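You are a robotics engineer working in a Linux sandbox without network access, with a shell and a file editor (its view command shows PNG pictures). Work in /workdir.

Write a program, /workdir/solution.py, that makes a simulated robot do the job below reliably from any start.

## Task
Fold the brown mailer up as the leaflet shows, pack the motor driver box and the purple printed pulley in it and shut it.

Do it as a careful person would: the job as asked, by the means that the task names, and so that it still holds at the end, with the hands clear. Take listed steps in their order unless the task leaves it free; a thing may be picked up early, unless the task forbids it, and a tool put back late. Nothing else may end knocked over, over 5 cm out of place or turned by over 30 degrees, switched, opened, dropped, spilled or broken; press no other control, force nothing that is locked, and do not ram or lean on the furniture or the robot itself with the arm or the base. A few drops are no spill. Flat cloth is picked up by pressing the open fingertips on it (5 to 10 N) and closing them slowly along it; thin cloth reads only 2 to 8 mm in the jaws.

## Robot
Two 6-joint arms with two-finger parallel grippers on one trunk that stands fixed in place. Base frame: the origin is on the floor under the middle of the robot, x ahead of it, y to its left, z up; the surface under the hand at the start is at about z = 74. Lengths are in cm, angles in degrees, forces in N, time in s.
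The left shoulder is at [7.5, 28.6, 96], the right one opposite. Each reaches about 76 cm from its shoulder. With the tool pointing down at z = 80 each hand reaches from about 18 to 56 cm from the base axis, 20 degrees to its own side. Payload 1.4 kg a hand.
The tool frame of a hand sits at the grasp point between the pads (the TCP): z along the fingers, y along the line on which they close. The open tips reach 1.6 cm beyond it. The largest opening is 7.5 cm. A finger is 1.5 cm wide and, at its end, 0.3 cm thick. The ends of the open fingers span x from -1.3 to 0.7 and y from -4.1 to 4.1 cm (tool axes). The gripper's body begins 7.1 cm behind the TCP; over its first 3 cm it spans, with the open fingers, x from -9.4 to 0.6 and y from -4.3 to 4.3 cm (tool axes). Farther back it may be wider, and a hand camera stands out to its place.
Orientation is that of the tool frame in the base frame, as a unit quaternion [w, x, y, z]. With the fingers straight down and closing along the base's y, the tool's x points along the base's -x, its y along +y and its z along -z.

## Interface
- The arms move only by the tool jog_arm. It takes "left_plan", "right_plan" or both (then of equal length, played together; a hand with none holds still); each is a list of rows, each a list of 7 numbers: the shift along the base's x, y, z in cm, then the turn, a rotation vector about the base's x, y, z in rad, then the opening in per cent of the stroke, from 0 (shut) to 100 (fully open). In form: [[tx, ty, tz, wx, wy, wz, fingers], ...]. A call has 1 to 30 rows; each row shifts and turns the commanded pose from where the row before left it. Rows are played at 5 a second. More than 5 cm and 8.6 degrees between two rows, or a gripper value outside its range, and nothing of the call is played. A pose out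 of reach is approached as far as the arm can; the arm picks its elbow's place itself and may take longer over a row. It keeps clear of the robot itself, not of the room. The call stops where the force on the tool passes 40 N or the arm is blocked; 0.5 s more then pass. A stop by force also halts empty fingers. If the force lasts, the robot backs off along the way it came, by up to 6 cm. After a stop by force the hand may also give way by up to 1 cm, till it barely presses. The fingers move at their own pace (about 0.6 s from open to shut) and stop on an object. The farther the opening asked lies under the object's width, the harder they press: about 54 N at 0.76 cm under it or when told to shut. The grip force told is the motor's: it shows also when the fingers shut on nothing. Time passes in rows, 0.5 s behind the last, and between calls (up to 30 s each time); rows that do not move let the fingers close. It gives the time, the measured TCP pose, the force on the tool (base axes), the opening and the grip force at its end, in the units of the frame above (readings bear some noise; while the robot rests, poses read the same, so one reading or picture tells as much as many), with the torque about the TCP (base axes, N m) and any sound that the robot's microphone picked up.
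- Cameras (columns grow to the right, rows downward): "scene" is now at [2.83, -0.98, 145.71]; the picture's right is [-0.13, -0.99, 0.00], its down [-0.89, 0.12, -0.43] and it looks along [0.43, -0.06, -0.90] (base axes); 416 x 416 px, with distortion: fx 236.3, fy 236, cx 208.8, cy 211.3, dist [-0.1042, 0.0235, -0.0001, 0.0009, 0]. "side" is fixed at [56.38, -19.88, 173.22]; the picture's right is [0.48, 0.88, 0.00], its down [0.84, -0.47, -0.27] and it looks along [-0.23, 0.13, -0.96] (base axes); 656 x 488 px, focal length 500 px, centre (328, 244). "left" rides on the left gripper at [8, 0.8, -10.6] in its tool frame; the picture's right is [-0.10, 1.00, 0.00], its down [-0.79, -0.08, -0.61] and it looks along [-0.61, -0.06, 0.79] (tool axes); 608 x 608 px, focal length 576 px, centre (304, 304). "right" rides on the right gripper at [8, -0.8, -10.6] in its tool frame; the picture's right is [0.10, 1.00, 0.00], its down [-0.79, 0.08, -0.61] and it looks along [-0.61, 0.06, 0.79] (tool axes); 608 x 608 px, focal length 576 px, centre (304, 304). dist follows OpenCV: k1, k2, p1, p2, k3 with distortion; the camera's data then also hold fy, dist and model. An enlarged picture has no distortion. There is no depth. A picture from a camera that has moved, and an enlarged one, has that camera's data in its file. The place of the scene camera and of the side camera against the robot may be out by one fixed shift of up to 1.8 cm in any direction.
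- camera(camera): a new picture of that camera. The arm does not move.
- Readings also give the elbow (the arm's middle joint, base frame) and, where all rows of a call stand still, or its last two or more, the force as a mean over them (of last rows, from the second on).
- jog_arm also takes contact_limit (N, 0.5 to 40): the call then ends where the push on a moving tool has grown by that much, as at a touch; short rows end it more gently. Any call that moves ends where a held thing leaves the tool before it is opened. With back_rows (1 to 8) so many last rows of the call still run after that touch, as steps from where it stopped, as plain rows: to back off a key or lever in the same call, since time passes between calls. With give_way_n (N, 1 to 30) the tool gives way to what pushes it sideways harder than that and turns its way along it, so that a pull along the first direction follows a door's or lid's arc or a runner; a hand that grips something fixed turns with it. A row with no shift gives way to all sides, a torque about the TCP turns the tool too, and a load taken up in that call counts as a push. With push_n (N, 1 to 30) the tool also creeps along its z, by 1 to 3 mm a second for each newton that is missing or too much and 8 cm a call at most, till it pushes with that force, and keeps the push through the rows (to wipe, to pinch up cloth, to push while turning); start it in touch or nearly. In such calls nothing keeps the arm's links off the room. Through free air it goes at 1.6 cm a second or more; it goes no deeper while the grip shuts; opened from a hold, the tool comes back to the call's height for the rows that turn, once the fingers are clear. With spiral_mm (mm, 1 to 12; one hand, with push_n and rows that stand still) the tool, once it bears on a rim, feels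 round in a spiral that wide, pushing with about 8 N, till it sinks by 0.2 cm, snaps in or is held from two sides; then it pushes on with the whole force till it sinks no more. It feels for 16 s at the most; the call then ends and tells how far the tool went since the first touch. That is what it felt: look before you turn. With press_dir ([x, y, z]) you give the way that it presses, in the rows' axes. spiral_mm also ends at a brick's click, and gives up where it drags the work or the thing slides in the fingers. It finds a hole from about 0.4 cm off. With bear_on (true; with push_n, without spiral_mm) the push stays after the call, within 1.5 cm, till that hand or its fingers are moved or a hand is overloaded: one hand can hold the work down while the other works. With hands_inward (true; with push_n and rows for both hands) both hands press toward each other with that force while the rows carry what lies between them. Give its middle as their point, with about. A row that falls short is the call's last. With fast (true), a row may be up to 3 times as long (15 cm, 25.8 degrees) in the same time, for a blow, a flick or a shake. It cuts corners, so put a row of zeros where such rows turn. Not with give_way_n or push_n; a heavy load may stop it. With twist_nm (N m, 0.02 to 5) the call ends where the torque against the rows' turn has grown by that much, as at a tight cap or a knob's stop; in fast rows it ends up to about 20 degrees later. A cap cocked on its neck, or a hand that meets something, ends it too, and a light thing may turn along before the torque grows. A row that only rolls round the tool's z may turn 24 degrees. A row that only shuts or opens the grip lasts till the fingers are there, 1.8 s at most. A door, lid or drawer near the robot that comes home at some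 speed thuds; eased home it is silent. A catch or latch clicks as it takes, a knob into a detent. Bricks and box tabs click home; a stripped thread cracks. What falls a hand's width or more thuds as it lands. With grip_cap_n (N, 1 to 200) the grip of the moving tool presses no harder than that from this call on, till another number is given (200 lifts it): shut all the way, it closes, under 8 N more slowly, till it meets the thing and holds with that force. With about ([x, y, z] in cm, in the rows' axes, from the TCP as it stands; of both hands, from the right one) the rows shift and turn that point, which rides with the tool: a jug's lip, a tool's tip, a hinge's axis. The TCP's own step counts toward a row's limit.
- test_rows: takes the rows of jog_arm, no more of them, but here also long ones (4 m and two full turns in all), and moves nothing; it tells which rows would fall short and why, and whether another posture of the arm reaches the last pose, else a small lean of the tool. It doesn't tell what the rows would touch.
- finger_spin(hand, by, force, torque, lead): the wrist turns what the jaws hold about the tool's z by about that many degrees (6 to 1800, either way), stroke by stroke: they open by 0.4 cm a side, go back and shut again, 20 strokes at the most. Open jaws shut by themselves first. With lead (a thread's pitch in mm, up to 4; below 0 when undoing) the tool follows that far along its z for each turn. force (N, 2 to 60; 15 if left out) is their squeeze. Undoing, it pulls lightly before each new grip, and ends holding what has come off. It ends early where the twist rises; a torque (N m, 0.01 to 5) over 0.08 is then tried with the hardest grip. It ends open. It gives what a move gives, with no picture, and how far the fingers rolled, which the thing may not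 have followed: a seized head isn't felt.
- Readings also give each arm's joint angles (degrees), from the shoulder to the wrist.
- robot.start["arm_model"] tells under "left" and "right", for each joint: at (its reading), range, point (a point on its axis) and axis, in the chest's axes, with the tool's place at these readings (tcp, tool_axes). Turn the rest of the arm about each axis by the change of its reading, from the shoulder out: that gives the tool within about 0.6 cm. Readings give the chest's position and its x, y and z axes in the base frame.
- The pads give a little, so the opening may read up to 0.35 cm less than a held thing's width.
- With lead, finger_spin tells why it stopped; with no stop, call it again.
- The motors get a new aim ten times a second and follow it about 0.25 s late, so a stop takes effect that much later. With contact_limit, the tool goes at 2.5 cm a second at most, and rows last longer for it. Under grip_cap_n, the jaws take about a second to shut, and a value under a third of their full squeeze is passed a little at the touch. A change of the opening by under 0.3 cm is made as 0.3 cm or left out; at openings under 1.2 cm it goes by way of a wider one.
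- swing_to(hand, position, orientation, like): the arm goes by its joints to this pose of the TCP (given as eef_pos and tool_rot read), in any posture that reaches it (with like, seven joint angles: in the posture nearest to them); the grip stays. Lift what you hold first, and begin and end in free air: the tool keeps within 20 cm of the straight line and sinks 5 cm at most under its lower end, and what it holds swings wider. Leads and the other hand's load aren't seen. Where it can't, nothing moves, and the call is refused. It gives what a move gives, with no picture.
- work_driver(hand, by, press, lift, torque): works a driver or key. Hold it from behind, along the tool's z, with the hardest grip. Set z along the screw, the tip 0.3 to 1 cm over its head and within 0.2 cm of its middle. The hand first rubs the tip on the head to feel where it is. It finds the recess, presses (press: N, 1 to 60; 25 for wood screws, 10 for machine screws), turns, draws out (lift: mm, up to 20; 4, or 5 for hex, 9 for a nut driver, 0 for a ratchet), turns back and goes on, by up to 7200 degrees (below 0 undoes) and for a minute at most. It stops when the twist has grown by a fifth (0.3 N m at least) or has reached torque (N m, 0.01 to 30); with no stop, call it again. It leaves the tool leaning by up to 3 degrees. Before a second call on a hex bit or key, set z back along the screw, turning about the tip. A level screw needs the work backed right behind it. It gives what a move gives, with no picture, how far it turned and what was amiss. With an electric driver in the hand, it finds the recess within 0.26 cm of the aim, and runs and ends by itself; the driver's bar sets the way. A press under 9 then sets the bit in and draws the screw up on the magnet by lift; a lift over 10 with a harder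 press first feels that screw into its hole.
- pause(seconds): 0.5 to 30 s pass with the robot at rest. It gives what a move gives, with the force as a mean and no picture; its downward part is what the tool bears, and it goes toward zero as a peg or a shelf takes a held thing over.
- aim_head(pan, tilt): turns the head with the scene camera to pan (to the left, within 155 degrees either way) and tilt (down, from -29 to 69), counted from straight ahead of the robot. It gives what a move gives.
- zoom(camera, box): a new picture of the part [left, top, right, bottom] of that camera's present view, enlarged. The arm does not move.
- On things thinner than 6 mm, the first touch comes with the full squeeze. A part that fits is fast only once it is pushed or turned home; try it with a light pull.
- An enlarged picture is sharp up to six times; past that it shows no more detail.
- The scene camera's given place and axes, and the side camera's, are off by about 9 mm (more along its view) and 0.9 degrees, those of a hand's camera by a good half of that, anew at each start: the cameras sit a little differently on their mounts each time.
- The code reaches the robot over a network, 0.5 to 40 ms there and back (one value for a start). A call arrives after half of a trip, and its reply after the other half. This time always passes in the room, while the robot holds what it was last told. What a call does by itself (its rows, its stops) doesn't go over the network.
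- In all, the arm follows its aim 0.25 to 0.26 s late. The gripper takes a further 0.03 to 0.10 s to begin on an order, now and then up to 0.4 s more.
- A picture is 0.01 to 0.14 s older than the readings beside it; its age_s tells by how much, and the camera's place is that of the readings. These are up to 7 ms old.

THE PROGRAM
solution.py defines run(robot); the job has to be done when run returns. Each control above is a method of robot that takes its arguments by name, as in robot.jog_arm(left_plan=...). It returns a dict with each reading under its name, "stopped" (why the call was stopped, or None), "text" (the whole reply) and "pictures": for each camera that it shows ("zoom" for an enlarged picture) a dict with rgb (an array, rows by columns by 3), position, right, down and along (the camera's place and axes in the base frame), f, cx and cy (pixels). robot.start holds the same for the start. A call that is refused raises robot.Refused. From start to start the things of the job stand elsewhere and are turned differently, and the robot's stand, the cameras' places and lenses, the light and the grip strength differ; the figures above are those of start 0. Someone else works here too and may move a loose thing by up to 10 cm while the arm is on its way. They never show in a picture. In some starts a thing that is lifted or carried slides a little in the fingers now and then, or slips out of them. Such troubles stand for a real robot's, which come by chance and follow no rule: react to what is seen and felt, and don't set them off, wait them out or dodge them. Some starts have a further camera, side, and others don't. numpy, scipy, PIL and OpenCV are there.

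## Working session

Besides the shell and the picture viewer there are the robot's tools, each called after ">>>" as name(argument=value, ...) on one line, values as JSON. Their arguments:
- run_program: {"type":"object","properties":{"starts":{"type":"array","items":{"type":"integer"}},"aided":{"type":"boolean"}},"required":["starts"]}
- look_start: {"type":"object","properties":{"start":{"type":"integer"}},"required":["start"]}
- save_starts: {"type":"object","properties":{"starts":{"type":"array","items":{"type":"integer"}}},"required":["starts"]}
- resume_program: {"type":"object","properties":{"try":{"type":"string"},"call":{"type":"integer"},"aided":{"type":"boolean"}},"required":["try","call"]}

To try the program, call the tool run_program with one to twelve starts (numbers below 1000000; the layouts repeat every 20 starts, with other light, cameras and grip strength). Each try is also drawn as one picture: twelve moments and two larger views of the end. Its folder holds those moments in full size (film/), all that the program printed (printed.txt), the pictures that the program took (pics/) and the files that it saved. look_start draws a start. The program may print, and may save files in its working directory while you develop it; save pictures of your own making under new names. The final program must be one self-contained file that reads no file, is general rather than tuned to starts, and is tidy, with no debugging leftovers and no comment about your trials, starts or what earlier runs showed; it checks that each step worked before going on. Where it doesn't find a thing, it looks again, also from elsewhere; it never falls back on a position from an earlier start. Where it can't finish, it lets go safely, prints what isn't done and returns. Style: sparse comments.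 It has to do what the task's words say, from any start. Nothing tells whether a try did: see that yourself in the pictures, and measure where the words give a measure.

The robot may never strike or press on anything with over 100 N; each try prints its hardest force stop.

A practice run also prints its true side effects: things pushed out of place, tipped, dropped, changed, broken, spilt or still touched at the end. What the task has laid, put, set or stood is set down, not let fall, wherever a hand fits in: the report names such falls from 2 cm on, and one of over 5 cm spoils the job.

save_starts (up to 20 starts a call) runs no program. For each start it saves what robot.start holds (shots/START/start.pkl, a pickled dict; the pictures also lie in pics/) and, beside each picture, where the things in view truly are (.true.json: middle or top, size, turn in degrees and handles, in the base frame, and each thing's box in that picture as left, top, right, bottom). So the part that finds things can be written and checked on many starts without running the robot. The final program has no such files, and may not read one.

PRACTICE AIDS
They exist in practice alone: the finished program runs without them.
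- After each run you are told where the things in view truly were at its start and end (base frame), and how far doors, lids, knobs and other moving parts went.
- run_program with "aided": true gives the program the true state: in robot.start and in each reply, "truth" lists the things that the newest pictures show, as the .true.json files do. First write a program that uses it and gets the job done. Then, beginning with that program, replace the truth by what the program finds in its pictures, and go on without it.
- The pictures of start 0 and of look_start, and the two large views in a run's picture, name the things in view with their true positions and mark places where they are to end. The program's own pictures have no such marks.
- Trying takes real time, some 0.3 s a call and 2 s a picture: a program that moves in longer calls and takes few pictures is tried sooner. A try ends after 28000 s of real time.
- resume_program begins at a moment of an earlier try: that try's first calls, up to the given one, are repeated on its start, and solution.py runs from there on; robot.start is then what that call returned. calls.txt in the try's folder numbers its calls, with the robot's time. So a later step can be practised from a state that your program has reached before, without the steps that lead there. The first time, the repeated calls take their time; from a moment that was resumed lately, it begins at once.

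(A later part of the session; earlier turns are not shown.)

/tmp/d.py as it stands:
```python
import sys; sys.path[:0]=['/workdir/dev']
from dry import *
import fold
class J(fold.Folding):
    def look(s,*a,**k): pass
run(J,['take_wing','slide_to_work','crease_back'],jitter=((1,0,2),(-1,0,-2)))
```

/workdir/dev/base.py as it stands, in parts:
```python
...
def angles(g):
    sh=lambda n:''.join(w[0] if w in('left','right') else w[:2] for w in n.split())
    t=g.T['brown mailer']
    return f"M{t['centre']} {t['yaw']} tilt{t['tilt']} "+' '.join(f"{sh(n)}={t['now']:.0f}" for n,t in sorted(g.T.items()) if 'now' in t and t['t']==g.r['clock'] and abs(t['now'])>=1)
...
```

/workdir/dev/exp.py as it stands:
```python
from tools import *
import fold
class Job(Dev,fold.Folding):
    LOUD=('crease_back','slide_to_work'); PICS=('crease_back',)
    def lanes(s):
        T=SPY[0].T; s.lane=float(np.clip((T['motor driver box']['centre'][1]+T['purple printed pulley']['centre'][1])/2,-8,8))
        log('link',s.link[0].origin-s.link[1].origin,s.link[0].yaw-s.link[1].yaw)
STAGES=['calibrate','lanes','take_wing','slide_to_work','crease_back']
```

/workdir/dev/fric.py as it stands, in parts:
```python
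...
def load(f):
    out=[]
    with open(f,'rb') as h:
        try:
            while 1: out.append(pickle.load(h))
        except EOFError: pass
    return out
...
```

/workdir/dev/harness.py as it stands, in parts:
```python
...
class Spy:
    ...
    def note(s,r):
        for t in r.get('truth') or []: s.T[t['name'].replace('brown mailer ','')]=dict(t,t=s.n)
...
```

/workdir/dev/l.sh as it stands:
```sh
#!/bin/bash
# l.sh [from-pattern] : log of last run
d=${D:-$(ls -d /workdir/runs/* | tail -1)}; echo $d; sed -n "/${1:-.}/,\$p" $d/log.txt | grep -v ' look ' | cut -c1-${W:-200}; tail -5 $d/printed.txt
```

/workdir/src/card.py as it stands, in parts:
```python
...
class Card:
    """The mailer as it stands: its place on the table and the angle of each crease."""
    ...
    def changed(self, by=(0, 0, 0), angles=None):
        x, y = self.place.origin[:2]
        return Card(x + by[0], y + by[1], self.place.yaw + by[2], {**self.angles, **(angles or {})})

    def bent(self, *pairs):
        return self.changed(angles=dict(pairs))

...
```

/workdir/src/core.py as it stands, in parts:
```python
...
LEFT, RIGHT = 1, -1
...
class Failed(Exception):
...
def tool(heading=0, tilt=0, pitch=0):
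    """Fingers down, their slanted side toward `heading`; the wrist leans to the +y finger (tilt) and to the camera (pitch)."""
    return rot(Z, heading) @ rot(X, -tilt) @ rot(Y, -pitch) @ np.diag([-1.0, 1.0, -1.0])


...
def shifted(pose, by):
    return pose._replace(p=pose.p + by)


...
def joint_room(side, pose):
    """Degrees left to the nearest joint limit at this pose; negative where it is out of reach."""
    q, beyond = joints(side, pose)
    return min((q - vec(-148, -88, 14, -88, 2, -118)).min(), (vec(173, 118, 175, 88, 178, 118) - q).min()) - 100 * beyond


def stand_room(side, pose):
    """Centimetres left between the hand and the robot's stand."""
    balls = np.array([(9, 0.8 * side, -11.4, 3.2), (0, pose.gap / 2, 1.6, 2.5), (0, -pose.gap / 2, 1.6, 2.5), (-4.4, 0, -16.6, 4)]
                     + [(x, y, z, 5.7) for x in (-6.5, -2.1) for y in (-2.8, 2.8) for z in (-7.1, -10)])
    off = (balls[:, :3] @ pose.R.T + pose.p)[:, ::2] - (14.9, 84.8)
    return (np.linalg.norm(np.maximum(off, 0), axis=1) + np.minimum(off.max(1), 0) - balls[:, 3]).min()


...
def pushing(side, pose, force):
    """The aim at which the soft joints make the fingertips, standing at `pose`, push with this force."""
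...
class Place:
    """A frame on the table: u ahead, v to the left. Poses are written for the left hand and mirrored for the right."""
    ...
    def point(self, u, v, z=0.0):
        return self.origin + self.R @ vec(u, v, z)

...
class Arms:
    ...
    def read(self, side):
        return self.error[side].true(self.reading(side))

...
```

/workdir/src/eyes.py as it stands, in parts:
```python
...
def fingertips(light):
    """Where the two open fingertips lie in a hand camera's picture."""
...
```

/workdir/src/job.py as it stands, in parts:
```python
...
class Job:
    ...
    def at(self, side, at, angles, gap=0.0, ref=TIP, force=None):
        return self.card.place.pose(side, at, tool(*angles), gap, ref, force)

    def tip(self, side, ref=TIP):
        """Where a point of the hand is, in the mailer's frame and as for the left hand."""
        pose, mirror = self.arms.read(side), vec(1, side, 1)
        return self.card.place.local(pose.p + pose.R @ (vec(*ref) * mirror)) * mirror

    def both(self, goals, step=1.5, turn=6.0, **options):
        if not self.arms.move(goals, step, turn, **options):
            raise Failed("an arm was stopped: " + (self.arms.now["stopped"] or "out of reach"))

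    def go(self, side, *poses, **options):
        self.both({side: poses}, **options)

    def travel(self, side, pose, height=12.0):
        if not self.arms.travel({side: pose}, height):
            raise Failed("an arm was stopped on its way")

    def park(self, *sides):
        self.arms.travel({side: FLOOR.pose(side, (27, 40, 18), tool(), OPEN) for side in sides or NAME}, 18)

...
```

```bash
cd /workdir; cat > src/fold.py <<'E'
from job import *

WORK_X = 33.5


class Folding(Job):
    def pressing(self, side, u, v, z=0.0, force=(0, 0, 0), gap=OPEN, place=None):
        return (place or self.card.place).pose(side, (u, v, THICK + z), tool(-90, 0, 35), gap, (0.6, 0, 1.6), force)

    def hold(self, side, u, v, force=16, gap=OPEN):
        """Presses the blank on the table with the open fingertips."""
        self.travel(side, self.pressing(side, u, v, 2, gap=gap), 8)
        self.go(side, self.pressing(side, u, v, gap=gap), self.pressing(side, u, v, 0, (0, 0, -force), gap), step=1.0)

    def release(self, *sides):
        here = {side: self.arms.read(side)._replace(gap=self.arms.aim[side].gap) for side in sides}
        self.both({side: [pose, shifted(pose, 4 * Z)] for side, pose in here.items()})

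    def square_up(self):
        """Drags the blank under both hands till it lies straight and within reach."""
        for _ in range(4):
            self.look()
            place = self.card.place
            goal = Place(np.clip(place.origin[0], 23.5, WORK_X), self.lane, 0)
            way = goal.origin - place.origin
            if abs(place.yaw) < 7 and abs(way[0]) < 1.5 and abs(way[1]) < 4:
                return
            for side in NAME:
                self.hold(side, 0.5, 17, 10)
            paths = {side: [] for side in NAME}
            for side in NAME:
                pull = goal.point(0, 17 * side) - place.point(0, 17 * side)
                pull = 4 * pull / max(np.linalg.norm(pull), 2) * vec(1, side, 1)
                for k in (0.33, 0.67, 1):
                    on_way = Place(*(place.origin + k * way)[:2], (1 - k) * place.yaw)
                    paths[side].append(self.pressing(side, 0.5, 17, 0, pull - 10 * Z, place=on_way))
            self.both(paths, step=1.2, turn=3)
            self.card = self.card.changed((*way[:2], -place.yaw))
            self.release(*NAME)
            self.park()
        raise Failed("the blank could not be laid straight")

    def pry_wing(self, push=13):
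        """Lifts the wing's edge off the table by the friction of one fingertip."""
        ref = (0, 3, 1.6)

        def pose(out, z, push=0, down=0):
            return self.at(RIGHT, (17.7, 13.1 + out, z), (0, 15, 0), 6, ref, (0, -push, -down))

        self.travel(RIGHT, pose(1.5, 2), 8)
        self.go(RIGHT, pose(1.3, 0, 0, 3), pose(0, 0, push, 3), step=0.6)
        floor, z = self.tip(RIGHT, ref)[2], 1.4
        for _ in range(6):
            self.go(RIGHT, pose(0, z, push), step=0.4)
            height = self.tip(RIGHT, ref)[2] - floor
            if height > 2.6:
                break
            z += np.clip(0.6 * (2.8 - height), 0.3, 0.8)
        self.go(RIGHT, pose(1.3, height), step=0.8)

    def on_wing(self, back, lid, base=0.0, wing=38.0, gap=0.0, steep=0.0, out=0.0, card=None):
        """The grip on the right wing when the base, the back wall and the lid slope so against the table."""
        card = (card or self.card).bent(("base", base), ("back", back + base), ("lid", lid - back), (("wing", RIGHT), wing))
        return card.pose(("wing", RIGHT), RIGHT, (17.8 - 0.02 * steep, 9.2 + 0.016 * steep, 0), tool(0, 90, -steep), gap, (0, 0, 1.6 + out))

    def pinch_wing(self):
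        def pose(v, z, gap, force=None):
            return self.at(RIGHT, (17.8, v, z), (0, 42, 0), gap, (0, gap / 2 + 0.3, 1.6), force)

        self.travel(RIGHT, pose(14.7, 2, 5), 4)
        self.go(RIGHT, pose(14.4, 0.1, 5, (0, 0, -2)), pose(11.5, 0.1, 5, (0, -1, -1)), pose(9.6, 0.3, 4), step=0.8)
        self.go(RIGHT, pose(9.4, 0.5, 2), pose(9.2, 0.6, 1), step=1.0, rest=2)
        self.go(RIGHT, self.on_wing(0, 0, wing=48), rest=4)

    def take_wing(self):
        self.hold(LEFT, 16.5, 5, 24)
        self.look()
        self.pry_wing()
        self.release(LEFT)
        self.hold(LEFT, 2.2, 2, gap=3.5)
        self.look()
        self.pinch_wing()

    def slide_to_work(self):
        self.go(RIGHT, *(self.on_wing(t, t, wing=e) for t, e in ((15, 45), (30, 42), (48, 40), (65, 38), (55, 38))))
        self.release(LEFT)
        self.go(LEFT, self.pressing(LEFT, 3, 20, 8), step=4)
        start, goal = self.card, Card(WORK_X, self.lane, 0)
        way = np.r_[(goal.place.origin - start.place.origin)[:2], -start.place.yaw]
        self.go(RIGHT, *(self.on_wing(55, 55, card=start.changed(way * k)) for k in (0.5, 1)), turn=4)
        self.card = goal
        self.look()

    def crease_back(self):
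        self.hold(LEFT, 0, 18)
        self.look()
        self.go(RIGHT, self.on_wing(65, 65))
        self.go(RIGHT, self.on_wing(65, 65, gap=1.6), rest=2)
        self.go(RIGHT, *(self.on_wing(65, 65, gap=1.6, steep=steep) for steep in (25, 50)))
        self.go(RIGHT, self.on_wing(65, 65, steep=50), rest=3)

        def pose(back, lid=78, force=0.0):
            return pushing(RIGHT, self.on_wing(back, lid, steep=50), -force * self.card.place.R @ vec(cos(lid), 0, sin(lid)))

        self.go(RIGHT, pose(80, 62, 3), pose(100, 66, 4))
        self.go(RIGHT, pose(118, 72, 4), pose(134, 78, 4))
        for back, force in ((145, 9), (152, 14), (158, 18), (161, 22)):
            self.go(RIGHT, pose(back, 78, force), step=1.0, rest=2)
        self.go(RIGHT, pose(150), pose(130, 72), pose(110, 64), pose(92, 56))
        self.release(LEFT)
        self.park(LEFT)
        self.look()
E
sed -i "s/\['take_wing'/['square_up','take_wing'/" /tmp/d.py; python3 /tmp/d.py; sed -i "s/'lanes','take_wing'/'lanes','square_up','take_wing'/" dev/exp.py
```

```text
time 85
hold12<square_up29 joint (5, 18, -1, (30, -7, 170, -15, 74, -24)) stand -2.1 18
hold13<square_up29 joint (2, 18, -1, (30, 5, 173, -24, 75, -24)) stand -4.3 18
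square_up37<<module>6 joint (3, 18, -1, (27, 6, 172, -21, 74, -29)) stand -3.4 18
release17<square_up39 joint (18, 4, 1, (-1, 13, 157, 16, 55, -91)) stand -0.8 4
square_up40<<module>6 joint (13, 3, 1, (-3, -6, 121, 75, 60, -93)) stand 0.7 4
pry_wing50<take_wing78 joint (-5, 5, -1, (24, 80, 14, 81, 76, 24)) stand 11.6 0
pry_wing51<take_wing78 joint (-3, 5, -1, (28, 86, 14, 69, 68, 28)) stand 11.7 10
pry_wing54<take_wing78 joint (-4, 5, -1, (29, 83, 14, 70, 66, 29)) stand 12.5 10
pry_wing59<take_wing78 joint (-4, 5, -1, (28, 83, 14, 71, 68, 28)) stand 12.7 10
hold13<take_wing80 joint (25, 4, 1, (36, 21, 150, -4, 67, -48)) stand -0.3 10
pinch_wing70<take_wing82 joint (-2, 5, -1, (24, 83, 14, 77, 76, 24)) stand 11.5 10
slide_to_work85<<module>6 joint (-1, 10, -1, (-7, 5, 176, -66, 36, -1)) stand 2.4 10
release17<slide_to_work86 joint (25, 4, 1, (36, 21, 150, -4, 67, -48)) stand -0.3 10
slide_to_work87<<module>6 joint (17, 3, 1, (-9, 12, 127, 48, 56, -101)) stand 0.8 10
```

```bash
cd /workdir; python3 - <<'E'
s=open('/workdir/src/fold.py').read()
s=s.replace("self.hold(side, 0.5, 17, 10)","self.hold(side, 6, 11, 10, 3.5)").replace("goal.point(0, 17 * side) - place.point(0, 17 * side)","goal.point(6, 11 * side) - place.point(6, 11 * side)").replace("self.pressing(side, 0.5, 17, 0, pull - 10 * Z, place=on_way)","self.pressing(side, 6, 11, 0, pull - 10 * Z, 3.5, on_way)")
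a=s.index('    def pry_wing'); t=s[a:]
t=t.replace('RIGHT','self.lead').replace('LEFT','-self.lead')
t=t.replace("2.2, 2, gap=3.5","2.8, 2, gap=2.5").replace("(48, 40), (65, 38), (55, 38)","(44, 40), (55, 38)")
t=t.replace("    def take_wing(self):\n","    def take_wing(self):\n        self.lead = LEFT if self.lane > 0 else RIGHT\n")
open('/workdir/src/fold.py','w').write(s[:a]+t)
E
python3 /tmp/d.py
```

```text
time 84
hold13<take_wing81 joint (49, 4, -1, (54, 36, 126, 0, 73, -31)) stand 0.2 10
release17<slide_to_work87 joint (49, 4, -1, (54, 32, 126, 6, 73, -31)) stand 0.2 10
slide_to_work88<<module>6 joint (32, 4, -1, (27, -2, 143, 21, 59, -58)) stand 1.3 10
```

>>> run_program(starts=[10,5], aided=true)

```text
start 10: the program ran to its end; ended at 126 s after 109 calls; force stops 0; side effects: post box right dust is still touched; post box left inner is still touched; post box flap is still touched; picture: runs/050_start10/film.png
truly, at the start (base frame, cm): brown mailer middle [23.6, -8.5, 74.1], turned -93.0 degrees; motor driver box middle [36.0, 23.1, 74.9], turned -75.0 degrees; brown mailer inside top [24.0, -8.5, 74.3], turned -93.0 degrees; purple printed pulley middle [39.0, -37.5, 74.8], turned -175.0 degrees; brown mailer left outer wall middle [24.1, 3.8, 74.1], turned to -0.0 degrees (shut 90.0, open 0.0); brown mailer left wall top middle [24.3, 7.1, 74.1], turned to 0.0 degrees (shut 90.0, open 0.0); brown mailer left back ear middle [32.3, 2.5, 74.1], turned to 0.0 degrees (shut 90.0, open 0.0); brown mailer right back ear middle [31.3, -20.2, 74.1], turned to 0.0 degrees (shut 90.0, open 0.0); brown mailer left inner wall middle [24.4, 10.3, 74.1], turned to 0.0 degrees (shut 90.0, open 0.0); brown mailer right lid wing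 middle [39.7, -19.6, 74.1], turned to 0.0 degrees (shut 90.0, open 0.0); brown mailer right inner wall middle [22.7, -27.2, 74.1], turned to 0.0 degrees (shut 90.0, open 0.0); brown mailer right wall top middle [22.9, -24.0, 74.1], turned to 0.0 degrees (shut 90.0, open 0.0); brown mailer left front ear middle [15.9, 3.3, 74.1], turned to -0.0 degrees (shut 90.0, open 0.0); brown mailer right outer wall middle [23.0, -20.7, 74.1], turned to -0.0 degrees (shut 90.0, open 0.0); brown mailer left lid wing middle [40.6, 1.1, 74.1], turned to 0.0 degrees (shut 90.0, open 0.0); brown mailer back wall middle [31.9, -8.8, 74.1], turned to -0.0 degrees (shut 90.0, open 0.0)
truly, at the end (base frame, cm): brown mailer middle [29.2, -6.5, 74.4], turned -105.0 degrees; motor driver box middle [36.0, 23.1, 74.9], turned -75.0 degrees; brown mailer inside top [29.6, -6.6, 74.6], turned -105.0 degrees; purple printed pulley middle [39.0, -37.5, 74.8], turned -175.0 degrees; brown mailer left inner wall middle [34.0, 11.7, 74.2], turned to 1.4 degrees (shut 90.0, open 0.0); brown mailer right lid wing middle [35.9, -18.9, 81.9], turned to 30.1 degrees (shut 90.0, open 0.0); brown mailer left wall top middle [33.2, 8.6, 74.3], turned to 0.4 degrees (shut 90.0, open 0.0); brown mailer left outer wall middle [32.3, 5.4, 74.5], turned to -5.1 degrees (shut 90.0, open 0.0); brown mailer right back ear middle [34.0, -19.5, 75.3], turned to 0.0 degrees (shut 90.0, open 0.0); brown mailer left front ear middle [24.2, 6.6, 74.9], turned to 1.1 degrees (shut 90.0, open 0.0); brown mailer left back ear middle [39.8, 2.4, 75.9], turned to -1.3 degrees (shut 90.0, open 0.0); brown mailer right outer wall middle [26.1, -18.4, 74.1], turned to 1.7 degrees (shut 90.0, open 0.0); brown mailer right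 wall top middle [25.2, -21.6, 74.2], turned to 0.0 degrees (shut 90.0, open 0.0); brown mailer lid middle [39.5, -9.5, 82.2], turned to 64.9 degrees (shut 90.0, open 0.0); brown mailer right inner wall middle [24.4, -24.7, 74.2], turned to 0.0 degrees (shut 90.0, open 0.0); brown mailer back wall middle [37.0, -8.6, 75.7], turned to 25.2 degrees (shut 90.0, open 0.0)
truly, parts that move: brown mailer left outer wall turns from 90 (shut) to 0 (open) degrees: -0 at the start, -5.2 to 6.5 on the way, -5.1 at the end; brown mailer left wall top turns from 90 (shut) to 0 (open) degrees: 0 at the start, -0.7 to 2.5 on the way, 0.4 at the end; brown mailer left back ear turns from 90 (shut) to 0 (open) degrees: 0 at the start, -2.2 to 1.5 on the way, -1.3 at the end; brown mailer right back ear turns from 90 (shut) to 0 (open) degrees: 0 at the start, 0 to 0 on the way, 0 at the end; brown mailer left inner wall turns from 90 (shut) to 0 (open) degrees: 0 at the start, 0 to 3 on the way, 1.4 at the end; brown mailer right lid wing turns from 90 (shut) to 0 (open) degrees: 0 at the start, 0 to 48.7 on the way, 30.1 at the end; brown mailer right inner wall turns from 90 (shut) to 0 (open) degrees: 0 at the start, 0 to 0 on the way, 0 at the end; brown mailer right wall top turns from 90 (shut) to 0 (open) degrees: 0 at the start, 0 to 0 on the way, 0 at the end

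start 5: the program ran to its end; ended at 151 s after 113 calls; force stops 0; side effects: none; picture: runs/050_start5/film.png
truly, at the start (base frame, cm): brown mailer middle [35.8, 8.4, 74.1], turned -66.0 degrees; motor driver box middle [47.6, 39.5, 74.9], turned 67.0 degrees; brown mailer inside top [36.2, 8.5, 74.3], turned -66.0 degrees; purple printed pulley middle [51.0, -24.0, 74.8], turned 170.0 degrees; teal t-shirt middle [61.9, -42.0, 77.5], its own corners (two of the hem, then the upper outer ends) [[53.8, -41.6, 74.2], [61.4, -39.7, 74.1], [63.5, -51.9, 74.1], [55.8, -34.7, 74.3]], the middle of its top edge [71.1, -47.3, 74.2], 17% lying open; brown mailer left inner wall middle [28.3, 25.6, 74.1], turned to 0.0 degrees (shut 90.0, open 0.0); brown mailer left wall top middle [29.6, 22.6, 74.1], turned to 0.0 degrees (shut 90.0, open 0.0); brown mailer left outer wall middle [30.9, 19.6, 74.1], turned to -0.0 degrees (shut 90.0, open 0.0); brown mailer left back ear middle [38.8, 22.1, 74.1], turned to 0.0 degrees (shut 90.0, open 0.0); brown mailer left front ear middle [23.7, 15.5, 74.1], turned to -0.0 degrees (shut 90.0, open 0.0); brown mailer left lid wing middle [46.9, 24.5, 74.1], turned to 0.0 degrees (shut 90.0, open 0.0); napkin middle [59.6, 53.8, 76.2], its own corners [[49.9, 55.8, 75.0], [54.1, 45.5, 74.1], [56.6, 46.9, 74.1], [70.3, 63.3, 74.1]], 23% lying open; brown mailer right inner wall middle [43.4, -8.9, 74.1], turned to 0.0 degrees (shut 90.0, open 0.0)
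truly, at the end (base frame, cm): brown mailer middle [33.5, 7.4, 74.2], turned -81.0 degrees; motor driver box middle [47.6, 39.5, 74.9], turned 67.0 degrees; brown mailer inside top [33.9, 7.4, 74.3], turned -81.0 degrees; purple printed pulley middle [51.0, -24.0, 74.8], turned 170.0 degrees; brown mailer left lid wing middle [47.6, 19.9, 78.3], turned to 22.6 degrees (shut 90.0, open 0.0); brown mailer left back ear middle [39.8, 19.9, 75.0], turned to -0.1 degrees (shut 90.0, open 0.0); brown mailer left outer wall middle [31.6, 19.5, 74.2], turned to 0.4 degrees (shut 90.0, open 0.0); brown mailer back wall middle [41.7, 8.7, 75.1], turned to 17.8 degrees (shut 90.0, open 0.0); brown mailer left wall top middle [31.1, 22.8, 74.2], turned to -0.2 degrees (shut 90.0, open 0.0); brown mailer lid middle [49.4, 9.9, 77.5], turned to -0.3 degrees (shut 90.0, open 0.0); brown mailer left inner wall middle [30.6, 26.0, 74.2], turned to -0.1 degrees (shut 90.0, open 0.0); brown mailer tuck flap middle [56.7, 11.0, 79.9], turned to 0.1 degrees (shut 90.0, open 0.0); brown mailer left front ear middle [23.7, 17.3, 74.2], turned to -0.1 degrees (shut 90.0, open 0.0); brown mailer front wall middle [25.3, 6.1, 74.2], turned to 0.9 degrees (shut 90.0, open 0.0); brown mailer right lid wing middle [51.0, -0.4, 77.5], turned to 0.1 degrees (shut 90.0, open 0.0); brown mailer right back ear middle [43.3, -2.6, 75.0], turned to 0.1 degrees (shut 90.0, open 0.0)
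truly, parts that move: brown mailer left inner wall turns from 90 (shut) to 0 (open) degrees: 0 at the start, -0.1 to 0 on the way, -0.1 at the end; brown mailer left wall top turns from 90 (shut) to 0 (open) degrees: 0 at the start, -0.2 to 0 on the way, -0.2 at the end; brown mailer left outer wall turns from 90 (shut) to 0 (open) degrees: -0 at the start, -0 to 0.5 on the way, 0.4 at the end; brown mailer left back ear turns from 90 (shut) to 0 (open) degrees: 0 at the start, -0.1 to 0 on the way, -0.1 at the end; brown mailer left front ear turns from 90 (shut) to 0 (open) degrees: -0 at the start, -0.1 to -0 on the way, -0.1 at the end; brown mailer left lid wing turns from 90 (shut) to 0 (open) degrees: 0 at the start, 0 to 47.8 on the way, 22.6 at the end; brown mailer right inner wall turns from 90 (shut) to 0 (open) degrees: 0 at the start, 0 to 2.4 on the way, 0.2 at the end; brown mailer back wall turns from 90 (shut) to 0 (open) degrees: -0 at the start, -0 to 53.7 on the way, 17.8 at the end
```

```bash
cd /workdir; for d in runs/050*; do D=$d dev/l.sh link; done
```

```text
runs/050_start10
link [ 0.34 -0.23  0.  ] -1.925847606367214
60 =lanes: M23.6,-8.5,-3 
CK lanes call 60 clock 59 real 1
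62 =square_up: M23.6,-8.5,-3 
CK square_up call 62 clock 60 real 1
80 =take_wing: M23.6,-8.5,-3 Rwing=49 
CK take_wing call 80 clock 96 real 41
81 slide_86: back=49 lid=6 Rwing=38 | r 12.2,-9.0,10.4 e0.2,-0.0,-0.2 F3,2,-0 w0.2 j15 f+/Rwing*@2 f-/Rwing0.2@1
83 slide_88: M23.3,-8.4,-3 z0.1 t2 back=44 lid=10 | l 3.3,19.6,8.8 e0.0,0.1,0.2 F2,-1,-1 w7.5 j33 
84 slide_91: M33.0,-7.5,-3 z0.5 t4 back=40 Rwing=36 | r 12.6,-9.0,10.8 e-0.5,-0.1,0.1 F-3,1,1 w0.2 j35 f+/Rwing*@3
86 =slide_to_work: M33.0,-7.5,-3 z0.5 t4 back=40 front=2? lid=10 Rwing=36 
CK slide_to_work call 86 clock 105 real 17
90 crease98: M32.4,-7.5,-5 back=53 | r 10.9,-8.8,11.4 e0.0,-0.2,-0.2 F5,-1,-3 w0.2 j25 f+/Rwing*@1
92 crease99: M31.3,-7.6,-8 z0.8 t4 back=45 Louter=2 lid=6 | r 12.5,-8.0,11.4 e0.0,-0.2,-0.2 F1,-1,-1 w1.6 j25 f+/Rwing*@3
94 crease100: M31.3,-7.4,-8 z2.2 t11 back=35 Lfe=4 Linner=2 Louter=6 Ltop=2 Rwing=41 | r 12.0,-8.9,11.4 e0.4,-0.3,0.5 F-1,-2,1 w1.6 j44 
96 crease101: M32.0,-7.4,-5 z2.0 t10 back=38 lid=21 Rwing=31 | r 10.5,-9.4,11.5 e0.0,-0.1,0.5 F-2,-2,2 w0.2 j44 
98 crease106: M32.0,-7.5,-6 z1.8 t9 back=46 lid=18 | r 9.3,-9.2,11.7 e3.5,0.3,1.3 F7,-1,3 w0.2 j52 
100 crease107: M31.8,-7.5,-6 z1.3 t7 back=60 Lbe=-2 Rwing=36 | r 6.7,-9.5,11.7 e4.9,0.3,2.7 F5,-5,5 w0.2 j41 
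102 crease109: M31.8,-7.6,-6 back=69 Lfe=1 Louter=0 Ltop=-1 Rwing=39 | r 5.0,-10.7,9.5 e5.7,-0.0,2.5 F4,-5,6 w0.2 j37 f+/Rwing*@1
104 crease109: M31.7,-7.6,-6 back=66 lid=22 | r 5.1,-10.8,9.0 e7.9,0.7,3.6 F5,-6,13 w0.2 j35 f+/Rwing*@1
106 crease109: back=57 lid=33 | r 5.4,-10.9,8.3 e10.0,1.3,4.0 F6,-5,13 w0.2 j34 f+/Rwing*@2
   !! 108 126.3 stopped in row 4 (right hand): the arm was blocked; the commanded pose is now the measured one ['stopped in row 4 (right hand): the arm was blocked; the commanded pose is now the measu
108 crease109: M29.2,-6.5,-15 z0.2 t2 back=25 Louter=-5 lid=65 Rwing=30 | r 8.7,-11.3,6.2 e0.0,0.0,0.0 F1,-1,1 w0.2 j32 f+/Rwing*@2 f-/Rwing*@4
Traceback (most recent call last):
  File "/workdir/dev/harness.py", line 84, in drive
    getattr(job,st)() if isinstance(st,str) else getattr(job,st[0])(*st[1:])
    ~~~~~~~~~~~~~~~^^
  File "/workdir/src/fold.py", line 109, in crease_back
    self.go(self.lead, pose(back, 78, force), step=1.0, rest=2)
    ~~~~~~~^^^^^^^^^^^^^^^^^^^^^^^^^^^^^^^^^^^^^^^^^^^^^^^^^^^^
  File "/workdir/src/job.py", line 30, in go
    self.both({side: poses}, **options)
    ~~~~~~~~~^^^^^^^^^^^^^^^^^^^^^^^^^^
  File "/workdir/dev/tools.py", line 33, in both
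    try: super().both(goals,*a,**k)
         ~~~~~~~~~~~~^^^^^^^^^^^^^^
  File "/workdir/src/job.py", line 27, in both
    raise Failed("an arm was stopped: " + (self.arms.now["stopped"] or "out of reach"))
core.Failed: an arm was stopped: stopped in row 4 (right hand): the arm was blocked; the commanded pose is now the measured one

109 error: 
runs/050_start5
link [0.67 0.37 0.  ] 1.6435157345714515
50 =lanes: M35.8,8.4,24 
CK lanes call 50 clock 52 real 1
60 =square_up: M34.9,8.1,8 
CK square_up call 60 clock 73 real 25
78 =take_wing: M34.9,8.0,8 Lwing=48 
CK take_wing call 78 clock 111 real 44
79 slide_86: back=47 Lwing=39 lid=8 | l 12.3,9.1,10.1 e0.3,0.1,-0.5 F6,-2,-3 w0.2 j34 f+/Lwing*@2 f-/Lwing0.0@1
81 slide_88: M34.5,7.7,9 z0.2 t2 back=42 lid=10 | r 3.0,-19.5,8.4 e-0.1,-0.2,-0.2 F-0,1,-1 w7.5 j43 
82 slide_91: M34.2,7.3,7 z0.6 t3 Lwing=33 | l 12.8,8.7,10.8 e-0.1,0.1,0.1 F-3,-1,1 w0.2 j35 f+/Lwing0.1@3
84 =slide_to_work: M34.2,7.3,7 z0.6 t3 back=40 front=2? Lwing=33 lid=11 
CK slide_to_work call 84 clock 120 real 17
88 crease98: M33.6,7.4,9 back=54 Lwing=37 | l 10.8,8.7,11.1 e0.1,0.1,-0.5 F3,0,-2 w0.2 j22 f+/Lwing*@1 f-/Lwing0.3@2
90 crease99: M33.6,7.4,9 z0.8 t4 back=47 lid=7 | l 11.0,8.8,11.4 e0.3,0.2,-0.3 F1,-0,-1 w1.6 j22 f+/Lwing*@2
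92 crease100: M33.6,7.2,9 z2.1 t10 back=32 Lwing=42 lid=4 Rfe=2 Rinner=2 Router=4 Rtop=3 | l 10.5,9.9,10.9 e0.5,0.5,-0.0 F-4,2,0 w1.6 j48 
94 crease101: M33.6,7.4,9 back=18 Lwing=23 lid=-0 Rinner=0 Router=-0 Rtop=-0 | l 10.5,9.7,11.0 e0.6,0.4,0.0 F-1,-0,-0 w0.0 j48 
96 crease106: | l 4.9,9.9,10.2 e0.1,-0.0,-0.2 F7,1,-1 w0.0 j50 
98 crease107: | l 0.5,10.3,8.7 e-0.0,0.1,-0.2 F2,-1,1 w0.0 j36 
100 crease109: | l -2.0,11.2,6.8 e0.1,-0.1,0.0 F1,0,1 w0.0 j33 
102 crease109: | l -4.1,12.2,5.2 e0.2,-0.1,-0.0 F-1,0,-0 w0.0 j30 
104 crease109: | l -6.2,13.2,3.9 e0.0,-0.0,-0.1 F1,0,1 w0.0 j28 
106 crease109: | l -7.8,14.0,3.1 e0.1,-0.1,-0.1 F1,0,1 w0.0 j26 
108 crease110: | l 7.8,9.4,11.2 e-0.2,0.0,-0.0 F-7,-1,-1 w0.0 j37 
113 =crease_back: M33.5,7.4,9 back=18 Lwing=23 
CK crease_back call 113 clock 151 real 42
```

```bash
cd /workdir
python3 - <<'E'
s=open('/workdir/src/fold.py').read()
s=s.replace("(17.8 - 0.02 * steep, 9.2 + 0.016 * steep, 0), tool(0, 90, -steep), gap, (0, 0, 1.6 + out))","(17.8, 10.8, 0), tool(0, 90, -steep), gap, (0, 0, out))")
a=s.index('    def crease_back(')
s=s[:a]+'''    def lift_lid(self):
        side = self.lead
        self.hold(-side, -5.4, 2)
        self.look()
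        self.go(side, *(self.on_wing(t, t, steep=steep) for t, steep in ((70, 8), (85, 20), (100, 35), (115, 50))))
        self.go(side, *(self.on_wing(t, t, wing=28, steep=50) for t in (95, 75, 56)), step=2.5)
        self.go(side, self.on_wing(56, 56, wing=28, steep=50, gap=4), rest=2)
        self.go(side, self.on_wing(56, 56, wing=28, steep=50, gap=4, out=7), step=3)
        self.release(-side)

    def crease_back(self):
        side = self.lead

        def pose(angle, radius, v, behind, tilt, pitch=0, force=0.0):
            at = (WALL_U + radius * cos(angle) + behind * sin(angle), v, THICK / 2 + radius * sin(angle) - behind * cos(angle))
            return self.at(side, at, (0, tilt, pitch), force=(0, 0, -force))

        self.hold(-side, 0, 19)
        self.look()
        rest = self.card.angles["back"]
        self.go(side, pose(rest, 18.5, 17, 3.5, 45, 25), step=4)
        self.go(side, pose(rest, 18.5, 5.2, 3.5, 45, 25), pose(75, 18.5, 5.2, 1.5, 45, 15), pose(90, 18, 5.2, 0.7, 45, 5), step=2.5)
        self.go(side, pose(105, 16, 5, 0.5, 40), pose(120, 12, 5, 0.3, 40), step=2)
        self.go(side, pose(128, 8, 3, 0.2, 25), pose(135, 5.4, 1, 0.2, 10))
        for angle, force in ((145, 8), (151, 13), (155, 16), (157, 19), (158, 22), (159, 26), (160, 30)):
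            self.go(side, pose(angle, 5.4, 1, 0.14, 10, 0, force), step=1.0, rest=1)
            u, _, z = self.tip(side)
            note("   est", np.degrees(np.arctan2(z - 0.45, u - WALL_U)))
            if np.degrees(np.arctan2(z - 0.45, u - WALL_U)) > 157:
                break
        self.go(side, pose(150, 5.4, 1, 0.14, 10), pose(130, 5.4, 1, 0.5, 10), pose(120, 10, 3, 1, 25), pose(100, 15, 5, 2, 40),
                pose(80, 17, 5, 3, 45), pose(80, 17, 17, 3, 45), step=2.5)
        self.release(-side)
        self.park(-side)
        self.look()
'''
open('/workdir/src/fold.py','w').write(s)
E
sed -i "s/'slide_to_work','crease_back'/'slide_to_work','lift_lid','crease_back'/" /tmp/d.py dev/exp.py; sed -i "s/LOUD=.*/LOUD=('crease_back','lift_lid')/" dev/exp.py; python3 /tmp/d.py
```

```text
time 95
hold13<take_wing81 joint (49, 4, -1, (54, 36, 126, 0, 73, -31)) stand 0.2 10
release17<slide_to_work87 joint (49, 4, -1, (54, 32, 126, 6, 73, -31)) stand 0.2 10
slide_to_work88<<module>6 joint (32, 4, -1, (27, -2, 143, 21, 59, -58)) stand 1.3 10
lift_lid99<<module>6 joint (3, 0, -1, (21, -13, 172, -37, 77, -31)) stand 4.9 0
lift_lid102<<module>6 joint (1, 0, -1, (1, 50, 54, 87, 55, -54)) stand 25.0 0
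crease_back115<<module>6 joint (6, 0, -1, (0, 51, 57, 82, 53, -49)) stand 24.2 0
```

>>> resume_program(try="runs/050_start10", call=86, aided=true)

```text
start 10: the program ran to its end; ended at 154 s after 27 calls; force stops 0; side effects: none; picture: runs/051_start10/film.png
truly, at the start (base frame, cm): brown mailer middle [23.6, -8.5, 74.1], turned -93.0 degrees; motor driver box middle [36.0, 23.1, 74.9], turned -75.0 degrees; brown mailer inside top [24.0, -8.5, 74.3], turned -93.0 degrees; purple printed pulley middle [39.0, -37.5, 74.8], turned -175.0 degrees; brown mailer left outer wall middle [24.1, 3.8, 74.1], turned to -0.0 degrees (shut 90.0, open 0.0); brown mailer left wall top middle [24.3, 7.1, 74.1], turned to 0.0 degrees (shut 90.0, open 0.0); brown mailer left back ear middle [32.3, 2.5, 74.1], turned to 0.0 degrees (shut 90.0, open 0.0); brown mailer right back ear middle [31.3, -20.2, 74.1], turned to 0.0 degrees (shut 90.0, open 0.0); brown mailer left inner wall middle [24.4, 10.3, 74.1], turned to 0.0 degrees (shut 90.0, open 0.0); brown mailer right lid wing middle [39.7, -19.6, 74.1], turned to 0.0 degrees (shut 90.0, open 0.0); brown mailer right inner wall middle [22.7, -27.2, 74.1], turned to 0.0 degrees (shut 90.0, open 0.0); brown mailer right wall top middle [22.9, -24.0, 74.1], turned to 0.0 degrees (shut 90.0, open 0.0); brown mailer left front ear middle [15.9, 3.3, 74.1], turned to -0.0 degrees (shut 90.0, open 0.0); brown mailer right outer wall middle [23.0, -20.7, 74.1], turned to -0.0 degrees (shut 90.0, open 0.0); brown mailer left lid wing middle [40.6, 1.1, 74.1], turned to 0.0 degrees (shut 90.0, open 0.0); brown mailer back wall middle [31.9, -8.8, 74.1], turned to -0.0 degrees (shut 90.0, open 0.0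)
truly, at the end (base frame, cm): brown mailer middle [32.9, -6.9, 74.2], turned -93.0 degrees; motor driver box middle [36.0, 23.1, 74.9], turned -75.0 degrees; brown mailer inside top [33.3, -6.9, 74.3], turned -93.0 degrees; purple printed pulley middle [39.0, -37.5, 74.8], turned -175.0 degrees; brown mailer right lid wing middle [38.2, -17.3, 85.4], turned to 23.9 degrees (shut 90.0, open 0.0); brown mailer right back ear middle [38.8, -18.4, 76.9], turned to -23.1 degrees (shut 90.0, open 0.0); brown mailer tuck flap middle [41.6, -7.3, 92.7], turned to -14.9 degrees (shut 90.0, open 0.0); brown mailer lid middle [39.6, -7.2, 85.2], turned to -6.9 degrees (shut 90.0, open 0.0); brown mailer right inner wall middle [32.0, -25.7, 74.2], turned to 0.0 degrees (shut 90.0, open 0.0); brown mailer right wall top middle [32.1, -22.5, 74.2], turned to 0.1 degrees (shut 90.0, open 0.0); brown mailer right outer wall middle [32.3, -19.2, 74.2], turned to 0.0 degrees (shut 90.0, open 0.0); brown mailer back wall middle [38.5, -7.2, 77.1], turned to 86.6 degrees (shut 90.0, open 0.0); mailer leaflet middle [64.0, -10.8, 87.3], turned -88.0 degrees; napkin middle [49.6, 38.8, 76.2], its own corners [[39.9, 40.8, 75.0], [44.1, 30.5, 74.1], [46.6, 31.9, 74.1], [60.3, 48.3, 74.1]], 23% lying open; brown mailer right front ear middle [24.1, -17.9, 74.2], turned to 0.0 degrees (shut 90.0, open 0.0); brown mailer left lid wing middle [40.1, 3.1, 85.3], turned to 0.1 degrees (shut 90.0, open 0.0)
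truly, parts that move: brown mailer left outer wall turns from 90 (shut) to 0 (open) degrees: -0 at the start, -0 to 4.5 on the way, -0 at the end; brown mailer left wall top turns from 90 (shut) to 0 (open) degrees: 0 at the start, -0.2 to 1.3 on the way, -0.1 at the end; brown mailer left back ear turns from 90 (shut) to 0 (open) degrees: 0 at the start, -45.1 to 0.3 on the way, -23.1 at the end; brown mailer right back ear turns from 90 (shut) to 0 (open) degrees: 0 at the start, -45.1 to 0 on the way, -23.1 at the end; brown mailer left inner wall turns from 90 (shut) to 0 (open) degrees: 0 at the start, 0 to 1.2 on the way, 0.1 at the end; brown mailer right lid wing turns from 90 (shut) to 0 (open) degrees: 0 at the start, 0 to 48.7 on the way, 23.9 at the end; brown mailer right inner wall turns from 90 (shut) to 0 (open) degrees: 0 at the start, 0 to 0 on the way, 0 at the end; brown mailer right wall top turns from 90 (shut) to 0 (open) degrees: 0 at the start, 0 to 0.1 on the way, 0.1 at the end
```

```bash
cd /workdir; dev/l.sh
```

```text
/workdir/runs/051_start10
resumed after slide_to_work 86
   !! 90 112.9 None ['the left forearm leant on something, up to 5 N']
90 lift_l99: M32.9,-7.5,-4 z0.5 t3 back=94 Lfe=3 Louter=3 lid=11 Rwing=44 tuck=-18 | r 2.0,-8.9,12.4 e1.8,0.5,2.4 F7,-7,1 w0.4 j3 f+/Rwing*@1
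   !! 91 115.9 None ['the left forearm leant on something, up to 5 N']
91 lift_l100: M33.3,-7.1,-1 back=56 Louter=1 lid=-1 Rwing=28 tuck=-4 | r 11.0,-9.8,10.1 e0.4,0.5,0.3 F-5,0,-3 w0.2 j25 f+/Rwing*@2 f-/Rwing*@1
92 lift_l101: back=48 Rwing=25 | r 10.6,-10.2,9.8 e0.1,0.2,0.0 F-0,-1,0 w4.0 j24 f+/Rwing*@3
93 lift_l102: back=41 | r 11.5,-14.4,15.7 e-0.1,0.0,0.3 F1,0,-1 w4.0 j5 
95 =lift_lid: M33.3,-7.1,-1 back=41 Rwing=24 tuck=-4 
CK lift_lid call 95 clock 122 real 28
99 crease115: | r 21.5,-16.9,9.6 e-0.1,0.0,-0.0 F8,-2,-2 w0.0 j44 
100 crease116: M33.3,-7.0,-1 z1.0 t5 back=85 lid=5 | r 6.6,-5.6,17.9 e0.5,-0.3,-0.2 F2,-0,0 w0.0 j46 f+/tuck*@1 f-/tuck*@1
101 crease117: M33.3,-7.1,-1 back=113 lid=8 | r 0.2,-4.9,11.3 e0.5,0.1,0.6 F2,-1,2 w0.0 j48 f+/lid*@0 f-/lid*@0
102 crease118: M33.3,-7.1,-1 z0.8 t5 back=135 Lbe=-6 Lfe=4 Louter=4 lid=-12 tuck=-8 | r 1.5,-2.2,5.9 e-0.2,-1.2,1.8 F-1,-9,9 w0.0 j47 f+/lid0.3@-0 cam/tuck*@11
103 crease120: M33.1,-7.0,-2 back=140 Lfe=1 Louter=0 lid=-16 Rbe=-6 | r 1.2,-4.0,4.2 e0.6,-1.7,2.6 F-1,-10,15 w0.0 j49 f+/back0.2@0 f+/lid*@0 f-/back0.2@-0 f-/lid*@0 cam/tuck*@11
   est 139.54506909994038
104 crease120: back=143 Lbe=-13 lid=-18 Rbe=-13 | r 1.0,-4.2,3.8 e1.2,-1.2,3.6 F1,-10,19 w0.0 j49 f+/back*@0 f+/lid*@0 f-/back0.1@0 f-/lid*@0 cam/tuck*@12
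   est 144.17113609514126
105 crease120: back=146 Lbe=-21 Rbe=-21 | r 0.9,-4.4,3.3 e1.6,-0.9,3.9 F2,-9,23 w0.0 j51 f+/back*@0 f+/lid*@0 f-/back*@0 f-/lid*@0 cam/tuck*@11
   est 149.12304176719184
106 crease120: back=149 Lbe=-27 Rbe=-27 | r 0.8,-4.4,3.0 e1.9,-0.4,4.4 F2,-9,25 w0.0 j51 f+/back*@0 f+/lid*@0 f-/back*@0 f-/lid*@0 cam/tuck*@11
   est 152.22083830396608
107 crease120: back=151 Lbe=-33 Rbe=-33 | r 0.7,-4.5,2.8 e2.1,-0.1,4.8 F3,-8,28 w0.0 j51 f+/back*@0 f+/lid*@0 f-/back*@0 f-/lid*@0 cam/tuck*@11
   est 154.95177371300431
108 crease120: back=154 Lbe=-45 lid=-24 Rbe=-45 | r 0.4,-4.8,2.2 e2.3,0.3,4.9 F2,-8,29 w0.0 j51 f+/back*@0 f+/lid*@1 f-/back*@0 f-/lid*@1 cam/tuck*@11
   est 161.68175849772672
109 crease125: M32.9,-6.9,-3 back=87 Lbe=-23 lid=-7 Rbe=-23 tuck=-15 | r 12.1,-16.6,16.7 e-0.1,0.2,0.3 F-4,2,-0 w0.0 j14 
113 =crease_back: M32.9,-6.9,-3 back=87 Lbe=-23? lid=-7 Rbe=-23 Rwing=24 tuck=-15 
CK crease_back call 113 clock 154 real 42
```

```bash
cd /workdir; python3 - <<'E'
import json,numpy as np,cv2
def ray(J,px):
    K=np.array([[J['f'],0,J['cx']],[0,J.get('fy',J['f']),J['cy']],[0,0,1]]); p=cv2.undistortPoints(np.array([[px]],float),K,np.array(J.get('dist',[0]*5),float)).ravel()
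    return np.array(J['position']),p[0]*np.array(J['right'])+p[1]*np.array(J['down'])+np.array(J['along'])
J=json.load(open('shots/10/pics/000_scene.json')); k=416/480
def on(px,z): o,d=ray(J,(px[0]*k,px[1]*k)); return (o+d*(z-o[2])/d[2]).round(1)
print('foot',on((232,187),74),on((310,177),74),'tuck',on((240,194),74),'top',on((312,80),100.6),on((240,88),100.6))
E
```

```text
foot [53.6 -5.8 74. ] [ 53.8 -34.6  74. ] tuck [50.2 -8.2 74. ] top [ 70.  -33.1 100.6] [ 68.9 -11.1 100.6]
```

```bash
cd /workdir
python3 - <<'E'
s=open('/workdir/src/fold.py').read()
a=s.index('    def slide_to_work(')
s=s[:a]+'''    def slide_to_work(self):
        side = self.lead
        self.go(side, *(self.on_wing(t, t, wing=e) for t, e in ((15, 45), (30, 42), (48, 40))), self.on_wing(78, 78, steep=22))
        self.go(side, self.on_wing(45, 45, steep=10), step=2.5)
        self.release(-side)
        self.go(-side, self.pressing(-side, 3, 20, 8), step=4)
        start, goal = self.card, Card(WORK_X, self.lane, 0)
        way = np.r_[(goal.place.origin - start.place.origin)[:2], -start.place.yaw]
        self.go(side, *(self.on_wing(45, 45, steep=10, card=start.changed(way * k)) for k in (0.5, 1)), turn=4)
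        self.card = goal
        self.go(side, self.on_wing(33, 33, wing=28, steep=10))
        self.go(side, self.on_wing(33, 33, wing=28, steep=10, gap=4), rest=2)
        self.go(side, self.on_wing(33, 33, wing=28, steep=10, gap=4, out=6), step=2.5)
        self.look()

    def crease_back(self):
        side = self.lead

        def pose(angle, radius, v, behind, angles, force=0.0):
            at = (WALL_U + radius * cos(angle) + behind * sin(angle), v, THICK / 2 + radius * sin(angle) - behind * cos(angle))
            return self.at(side, at, angles, force=(0, 0, -force))

        self.hold(-side, 0, 19)
        self.look()
        rest = self.card.angles["back"]
        self.go(side, pose(rest, 18, 17, 3.5, (0, 50, 20)), step=4)
        self.go(side, pose(rest, 18, 5.2, 3.5, (0, 50, 20)), pose(50, 18.3, 5.2, 2.5, (0, 50, 15)), pose(70, 18.5, 5.2, 1.5, (0, 48, 10)),
                pose(90, 18, 5.2, 0.7, (0, 45, 0)), step=2.5)
        self.go(side, pose(105, 16, 5, 0.5, (0, 40, 0)), pose(122, 13, 5, 0.3, (0, 38, 0)), step=2)
        self.go(side, pose(130, 11, 5, 0.2, (-45, 20, 15)), pose(134, 8, 4, 0.2, (-90, 0, 20)), pose(137, 5.4, 3, 0.2, (-90, 0, 20)), turn=7.5)
        for angle, force in ((145, 8), (151, 13), (155, 16), (157, 19), (158, 22), (159, 26), (160, 30)):
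            self.go(side, pose(angle, 5.4, 3, 0.14, (-90, 0, 20), force), step=1.0, rest=1)
            u, _, z = self.tip(side)
            note("   est", np.degrees(np.arctan2(z - 0.2, u - WALL_U)))
            if np.degrees(np.arctan2(z - 0.2, u - WALL_U)) > 159:
                break
        self.go(side, pose(150, 5.4, 3, 0.14, (-90, 0, 20)), pose(135, 7, 4, 0.5, (-90, 0, 20)), pose(128, 11, 5, 0.5, (-45, 20, 15)),
                pose(115, 15, 5, 1, (0, 40, 0)), pose(95, 17, 5, 2, (0, 42, 0)), pose(80, 18, 5, 3, (0, 45, 0)), pose(80, 18, 17, 3, (0, 45, 0)),
                step=2.5, turn=7.5)
        self.release(-side)
        self.park(-side)
        self.look()

    def on_front(self, side, front, base=0.0, gap=0.0, out=0.0, aside=0.0, force=0.0):
        card = self.card.bent(("base", base), ("front", front))
        return pushing(side, card.pose("front", side, (-6.7, 5.6, -aside), rot(Y, -90) @ tool(-90, 0, 28), gap, (0, 0, 1.6 + out)), -force * Z)

    def raise_front(self):
        side, other, angles = self.lead, -self.lead, self.card.angles
        back, lid, wing = angles["back"], angles["back"] + angles["lid"], angles["wing", side]

        def grip(back, base=0.0, wing=30.0, **options):
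            return self.on_wing(back, back - 3, base, wing, steep=50, **options)

        self.go(side, self.on_wing(back, lid, 0, wing, 6, 50, 7), step=4)
        self.go(side, self.on_wing(back, lid, 0, wing, 6, 50), step=2)
        self.go(side, self.on_wing(back, lid, 0, wing, 0, 50), rest=4)
        self.go(side, grip(65, 15), grip(46, 35), step=2)
        self.look()
        self.travel(other, self.on_front(other, 30, 35, OPEN, 7, 1.2), 18)
        self.go(other, self.on_front(other, 30, 35, OPEN, 0, 1.2), step=2)
        self.go(other, self.on_front(other, 30, 35, 3, 0, 0.5), self.on_front(other, 30, 35), rest=4)
        steps = ((18, 60, 66), (0, 92, 87))
        self.both({other: [self.on_front(other, front, base) for base, front, _ in steps],
                   side: [grip(back, base) for base, _, back in steps]}, turn=5)
        self.go(other, self.on_front(other, 89, force=6))
        self.look()
        self.go(side, grip(87, wing=0), grip(87, wing=-28))
        self.go(side, grip(87, wing=-6))
        self.go(side, grip(87, wing=-6, gap=4), rest=2)
        self.go(side, grip(87, wing=-6, gap=4, out=7), step=3)
        self.look()
'''
open('/workdir/src/fold.py','w').write(s)
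E
sed -i "s/'lift_lid','crease_back'\]/'crease_back','raise_front']/" /tmp/d.py dev/exp.py; sed -i "s/LOUD=.*/LOUD=('slide_to_work','crease_back','raise_front')/" dev/exp.py
python3 - <<'E'
s=open('/tmp/d.py').read()
s=s.replace("def look(s,*a,**k): pass","""def look(s,*a,**k):
        n=sys._getframe(1).f_code.co_name
        if n=='slide_to_work': s.card=s.card.bent(('back',30),(('wing',s.lead),24))
        if n=='raise_front' or n=='crease_back' and s.arms.aim[-s.lead].p[2]>85: s.card=s.card.bent(('back',88))""")
open('/tmp/d.py','w').write(s)
E
python3 /tmp/d.py
```

```text
time 113
hold13<take_wing81 joint (49, 4, -1, (54, 36, 126, 0, 73, -31)) stand 0.2 10
slide_to_work87<<module>9 joint (4, 10, -1, (2, -27, 171, -13, 48, -19)) stand 0.4 10
slide_to_work88<<module>9 joint (9, 10, -1, (0, -17, 166, -14, 46, -18)) stand 1.4 10
release17<slide_to_work89 joint (49, 4, -1, (54, 32, 126, 6, 73, -31)) stand 0.2 10
slide_to_work90<<module>9 joint (32, 4, -1, (27, -2, 143, 21, 59, -58)) stand 1.3 10
raise_front142<<module>9 joint (-13, 12, 1, (13, 81, 14, 101, 52, -38)) stand 17.0 0
raise_front148<<module>9 joint (5, 0, -1, (6, 60, 52, 83, 54, -46)) stand 3.3 0
raise_front152<<module>9 joint (1, 0, -1, (7, 41, 81, 81, 52, -117)) stand 16.7 0
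```

```bash
cd /workdir; cat > /tmp/s.py <<'E'
import sys; sys.path[:0]=['/workdir/dev']
from dry import *
import fold
j=fold.Folding.__new__(fold.Folding); j.lead=LEFT
for steep in(20,30,40,50,60):
    o=f'{steep}: '
    for back,base,wing in((46,35,30),(46,35,42),(55,28,35),(87,0,24),(87,0,-20),(87,0,-28)):
        r=[]
        for y in(-1,4,9):
            for x in(32.5,34.5):
                j.card=C.Card(x,y,0); p=j.on_wing(back,back-3,base,wing,steep=steep); r.append((joint_room(LEFT,p),stand_room(LEFT,p)))
        o+=f' ({back},{wing}) {np.min(r,0)[0]:.0f}/{np.min(r,0)[1]:.0f}'
    print(o)
E
python3 /tmp/s.py
```

```text
20:  (46,30) 33/20 (46,42) 44/18 (55,35) 37/18 (87,24) 26/13 (87,-20) -24/20 (87,-28) -32/21
30:  (46,30) 23/22 (46,42) 36/20 (55,35) 43/19 (87,24) 35/14 (87,-20) -10/20 (87,-28) -19/21
40:  (46,30) 6/24 (46,42) 19/22 (55,35) 29/21 (87,24) 44/15 (87,-20) 0/20 (87,-28) -9/21
50:  (46,30) -23/26 (46,42) -8/25 (55,35) 14/23 (87,24) 52/16 (87,-20) 9/20 (87,-28) -1/20
60:  (46,30) -56/28 (46,42) -46/27 (55,35) -11/25 (87,24) 49/17 (87,-20) 15/20 (87,-28) 6/20
```

```bash
cd /workdir; python3 - <<'E'
s=open('/workdir/src/fold.py').read()
s=s.replace("wing, steep=50, **options)","wing, steep=45, **options)").replace("wing, 6, 50","wing, 6, 45").replace("wing, 0, 50)","wing, 0, 45)")
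s=s.replace("grip(65, 15), grip(46, 35), step=2)","grip(66, 15, 35), grip(50, 32, 40), step=2)").replace("30, 35, ","33, 32, ").replace("other, 30, 35)","other, 33, 32)")
s=s.replace("grip(87, wing=0), grip(87, wing=-28))","grip(89, wing=0), grip(92, wing=-20))").replace("wing=-6","wing=0")
open('/workdir/src/fold.py','w').write(s)
E
python3 /tmp/d.py | grep raise_
```

```text
raise_front152<<module>9 joint (7, 0, -1, (5, 32, 95, 68, 47, -111)) stand 15.9 0
```

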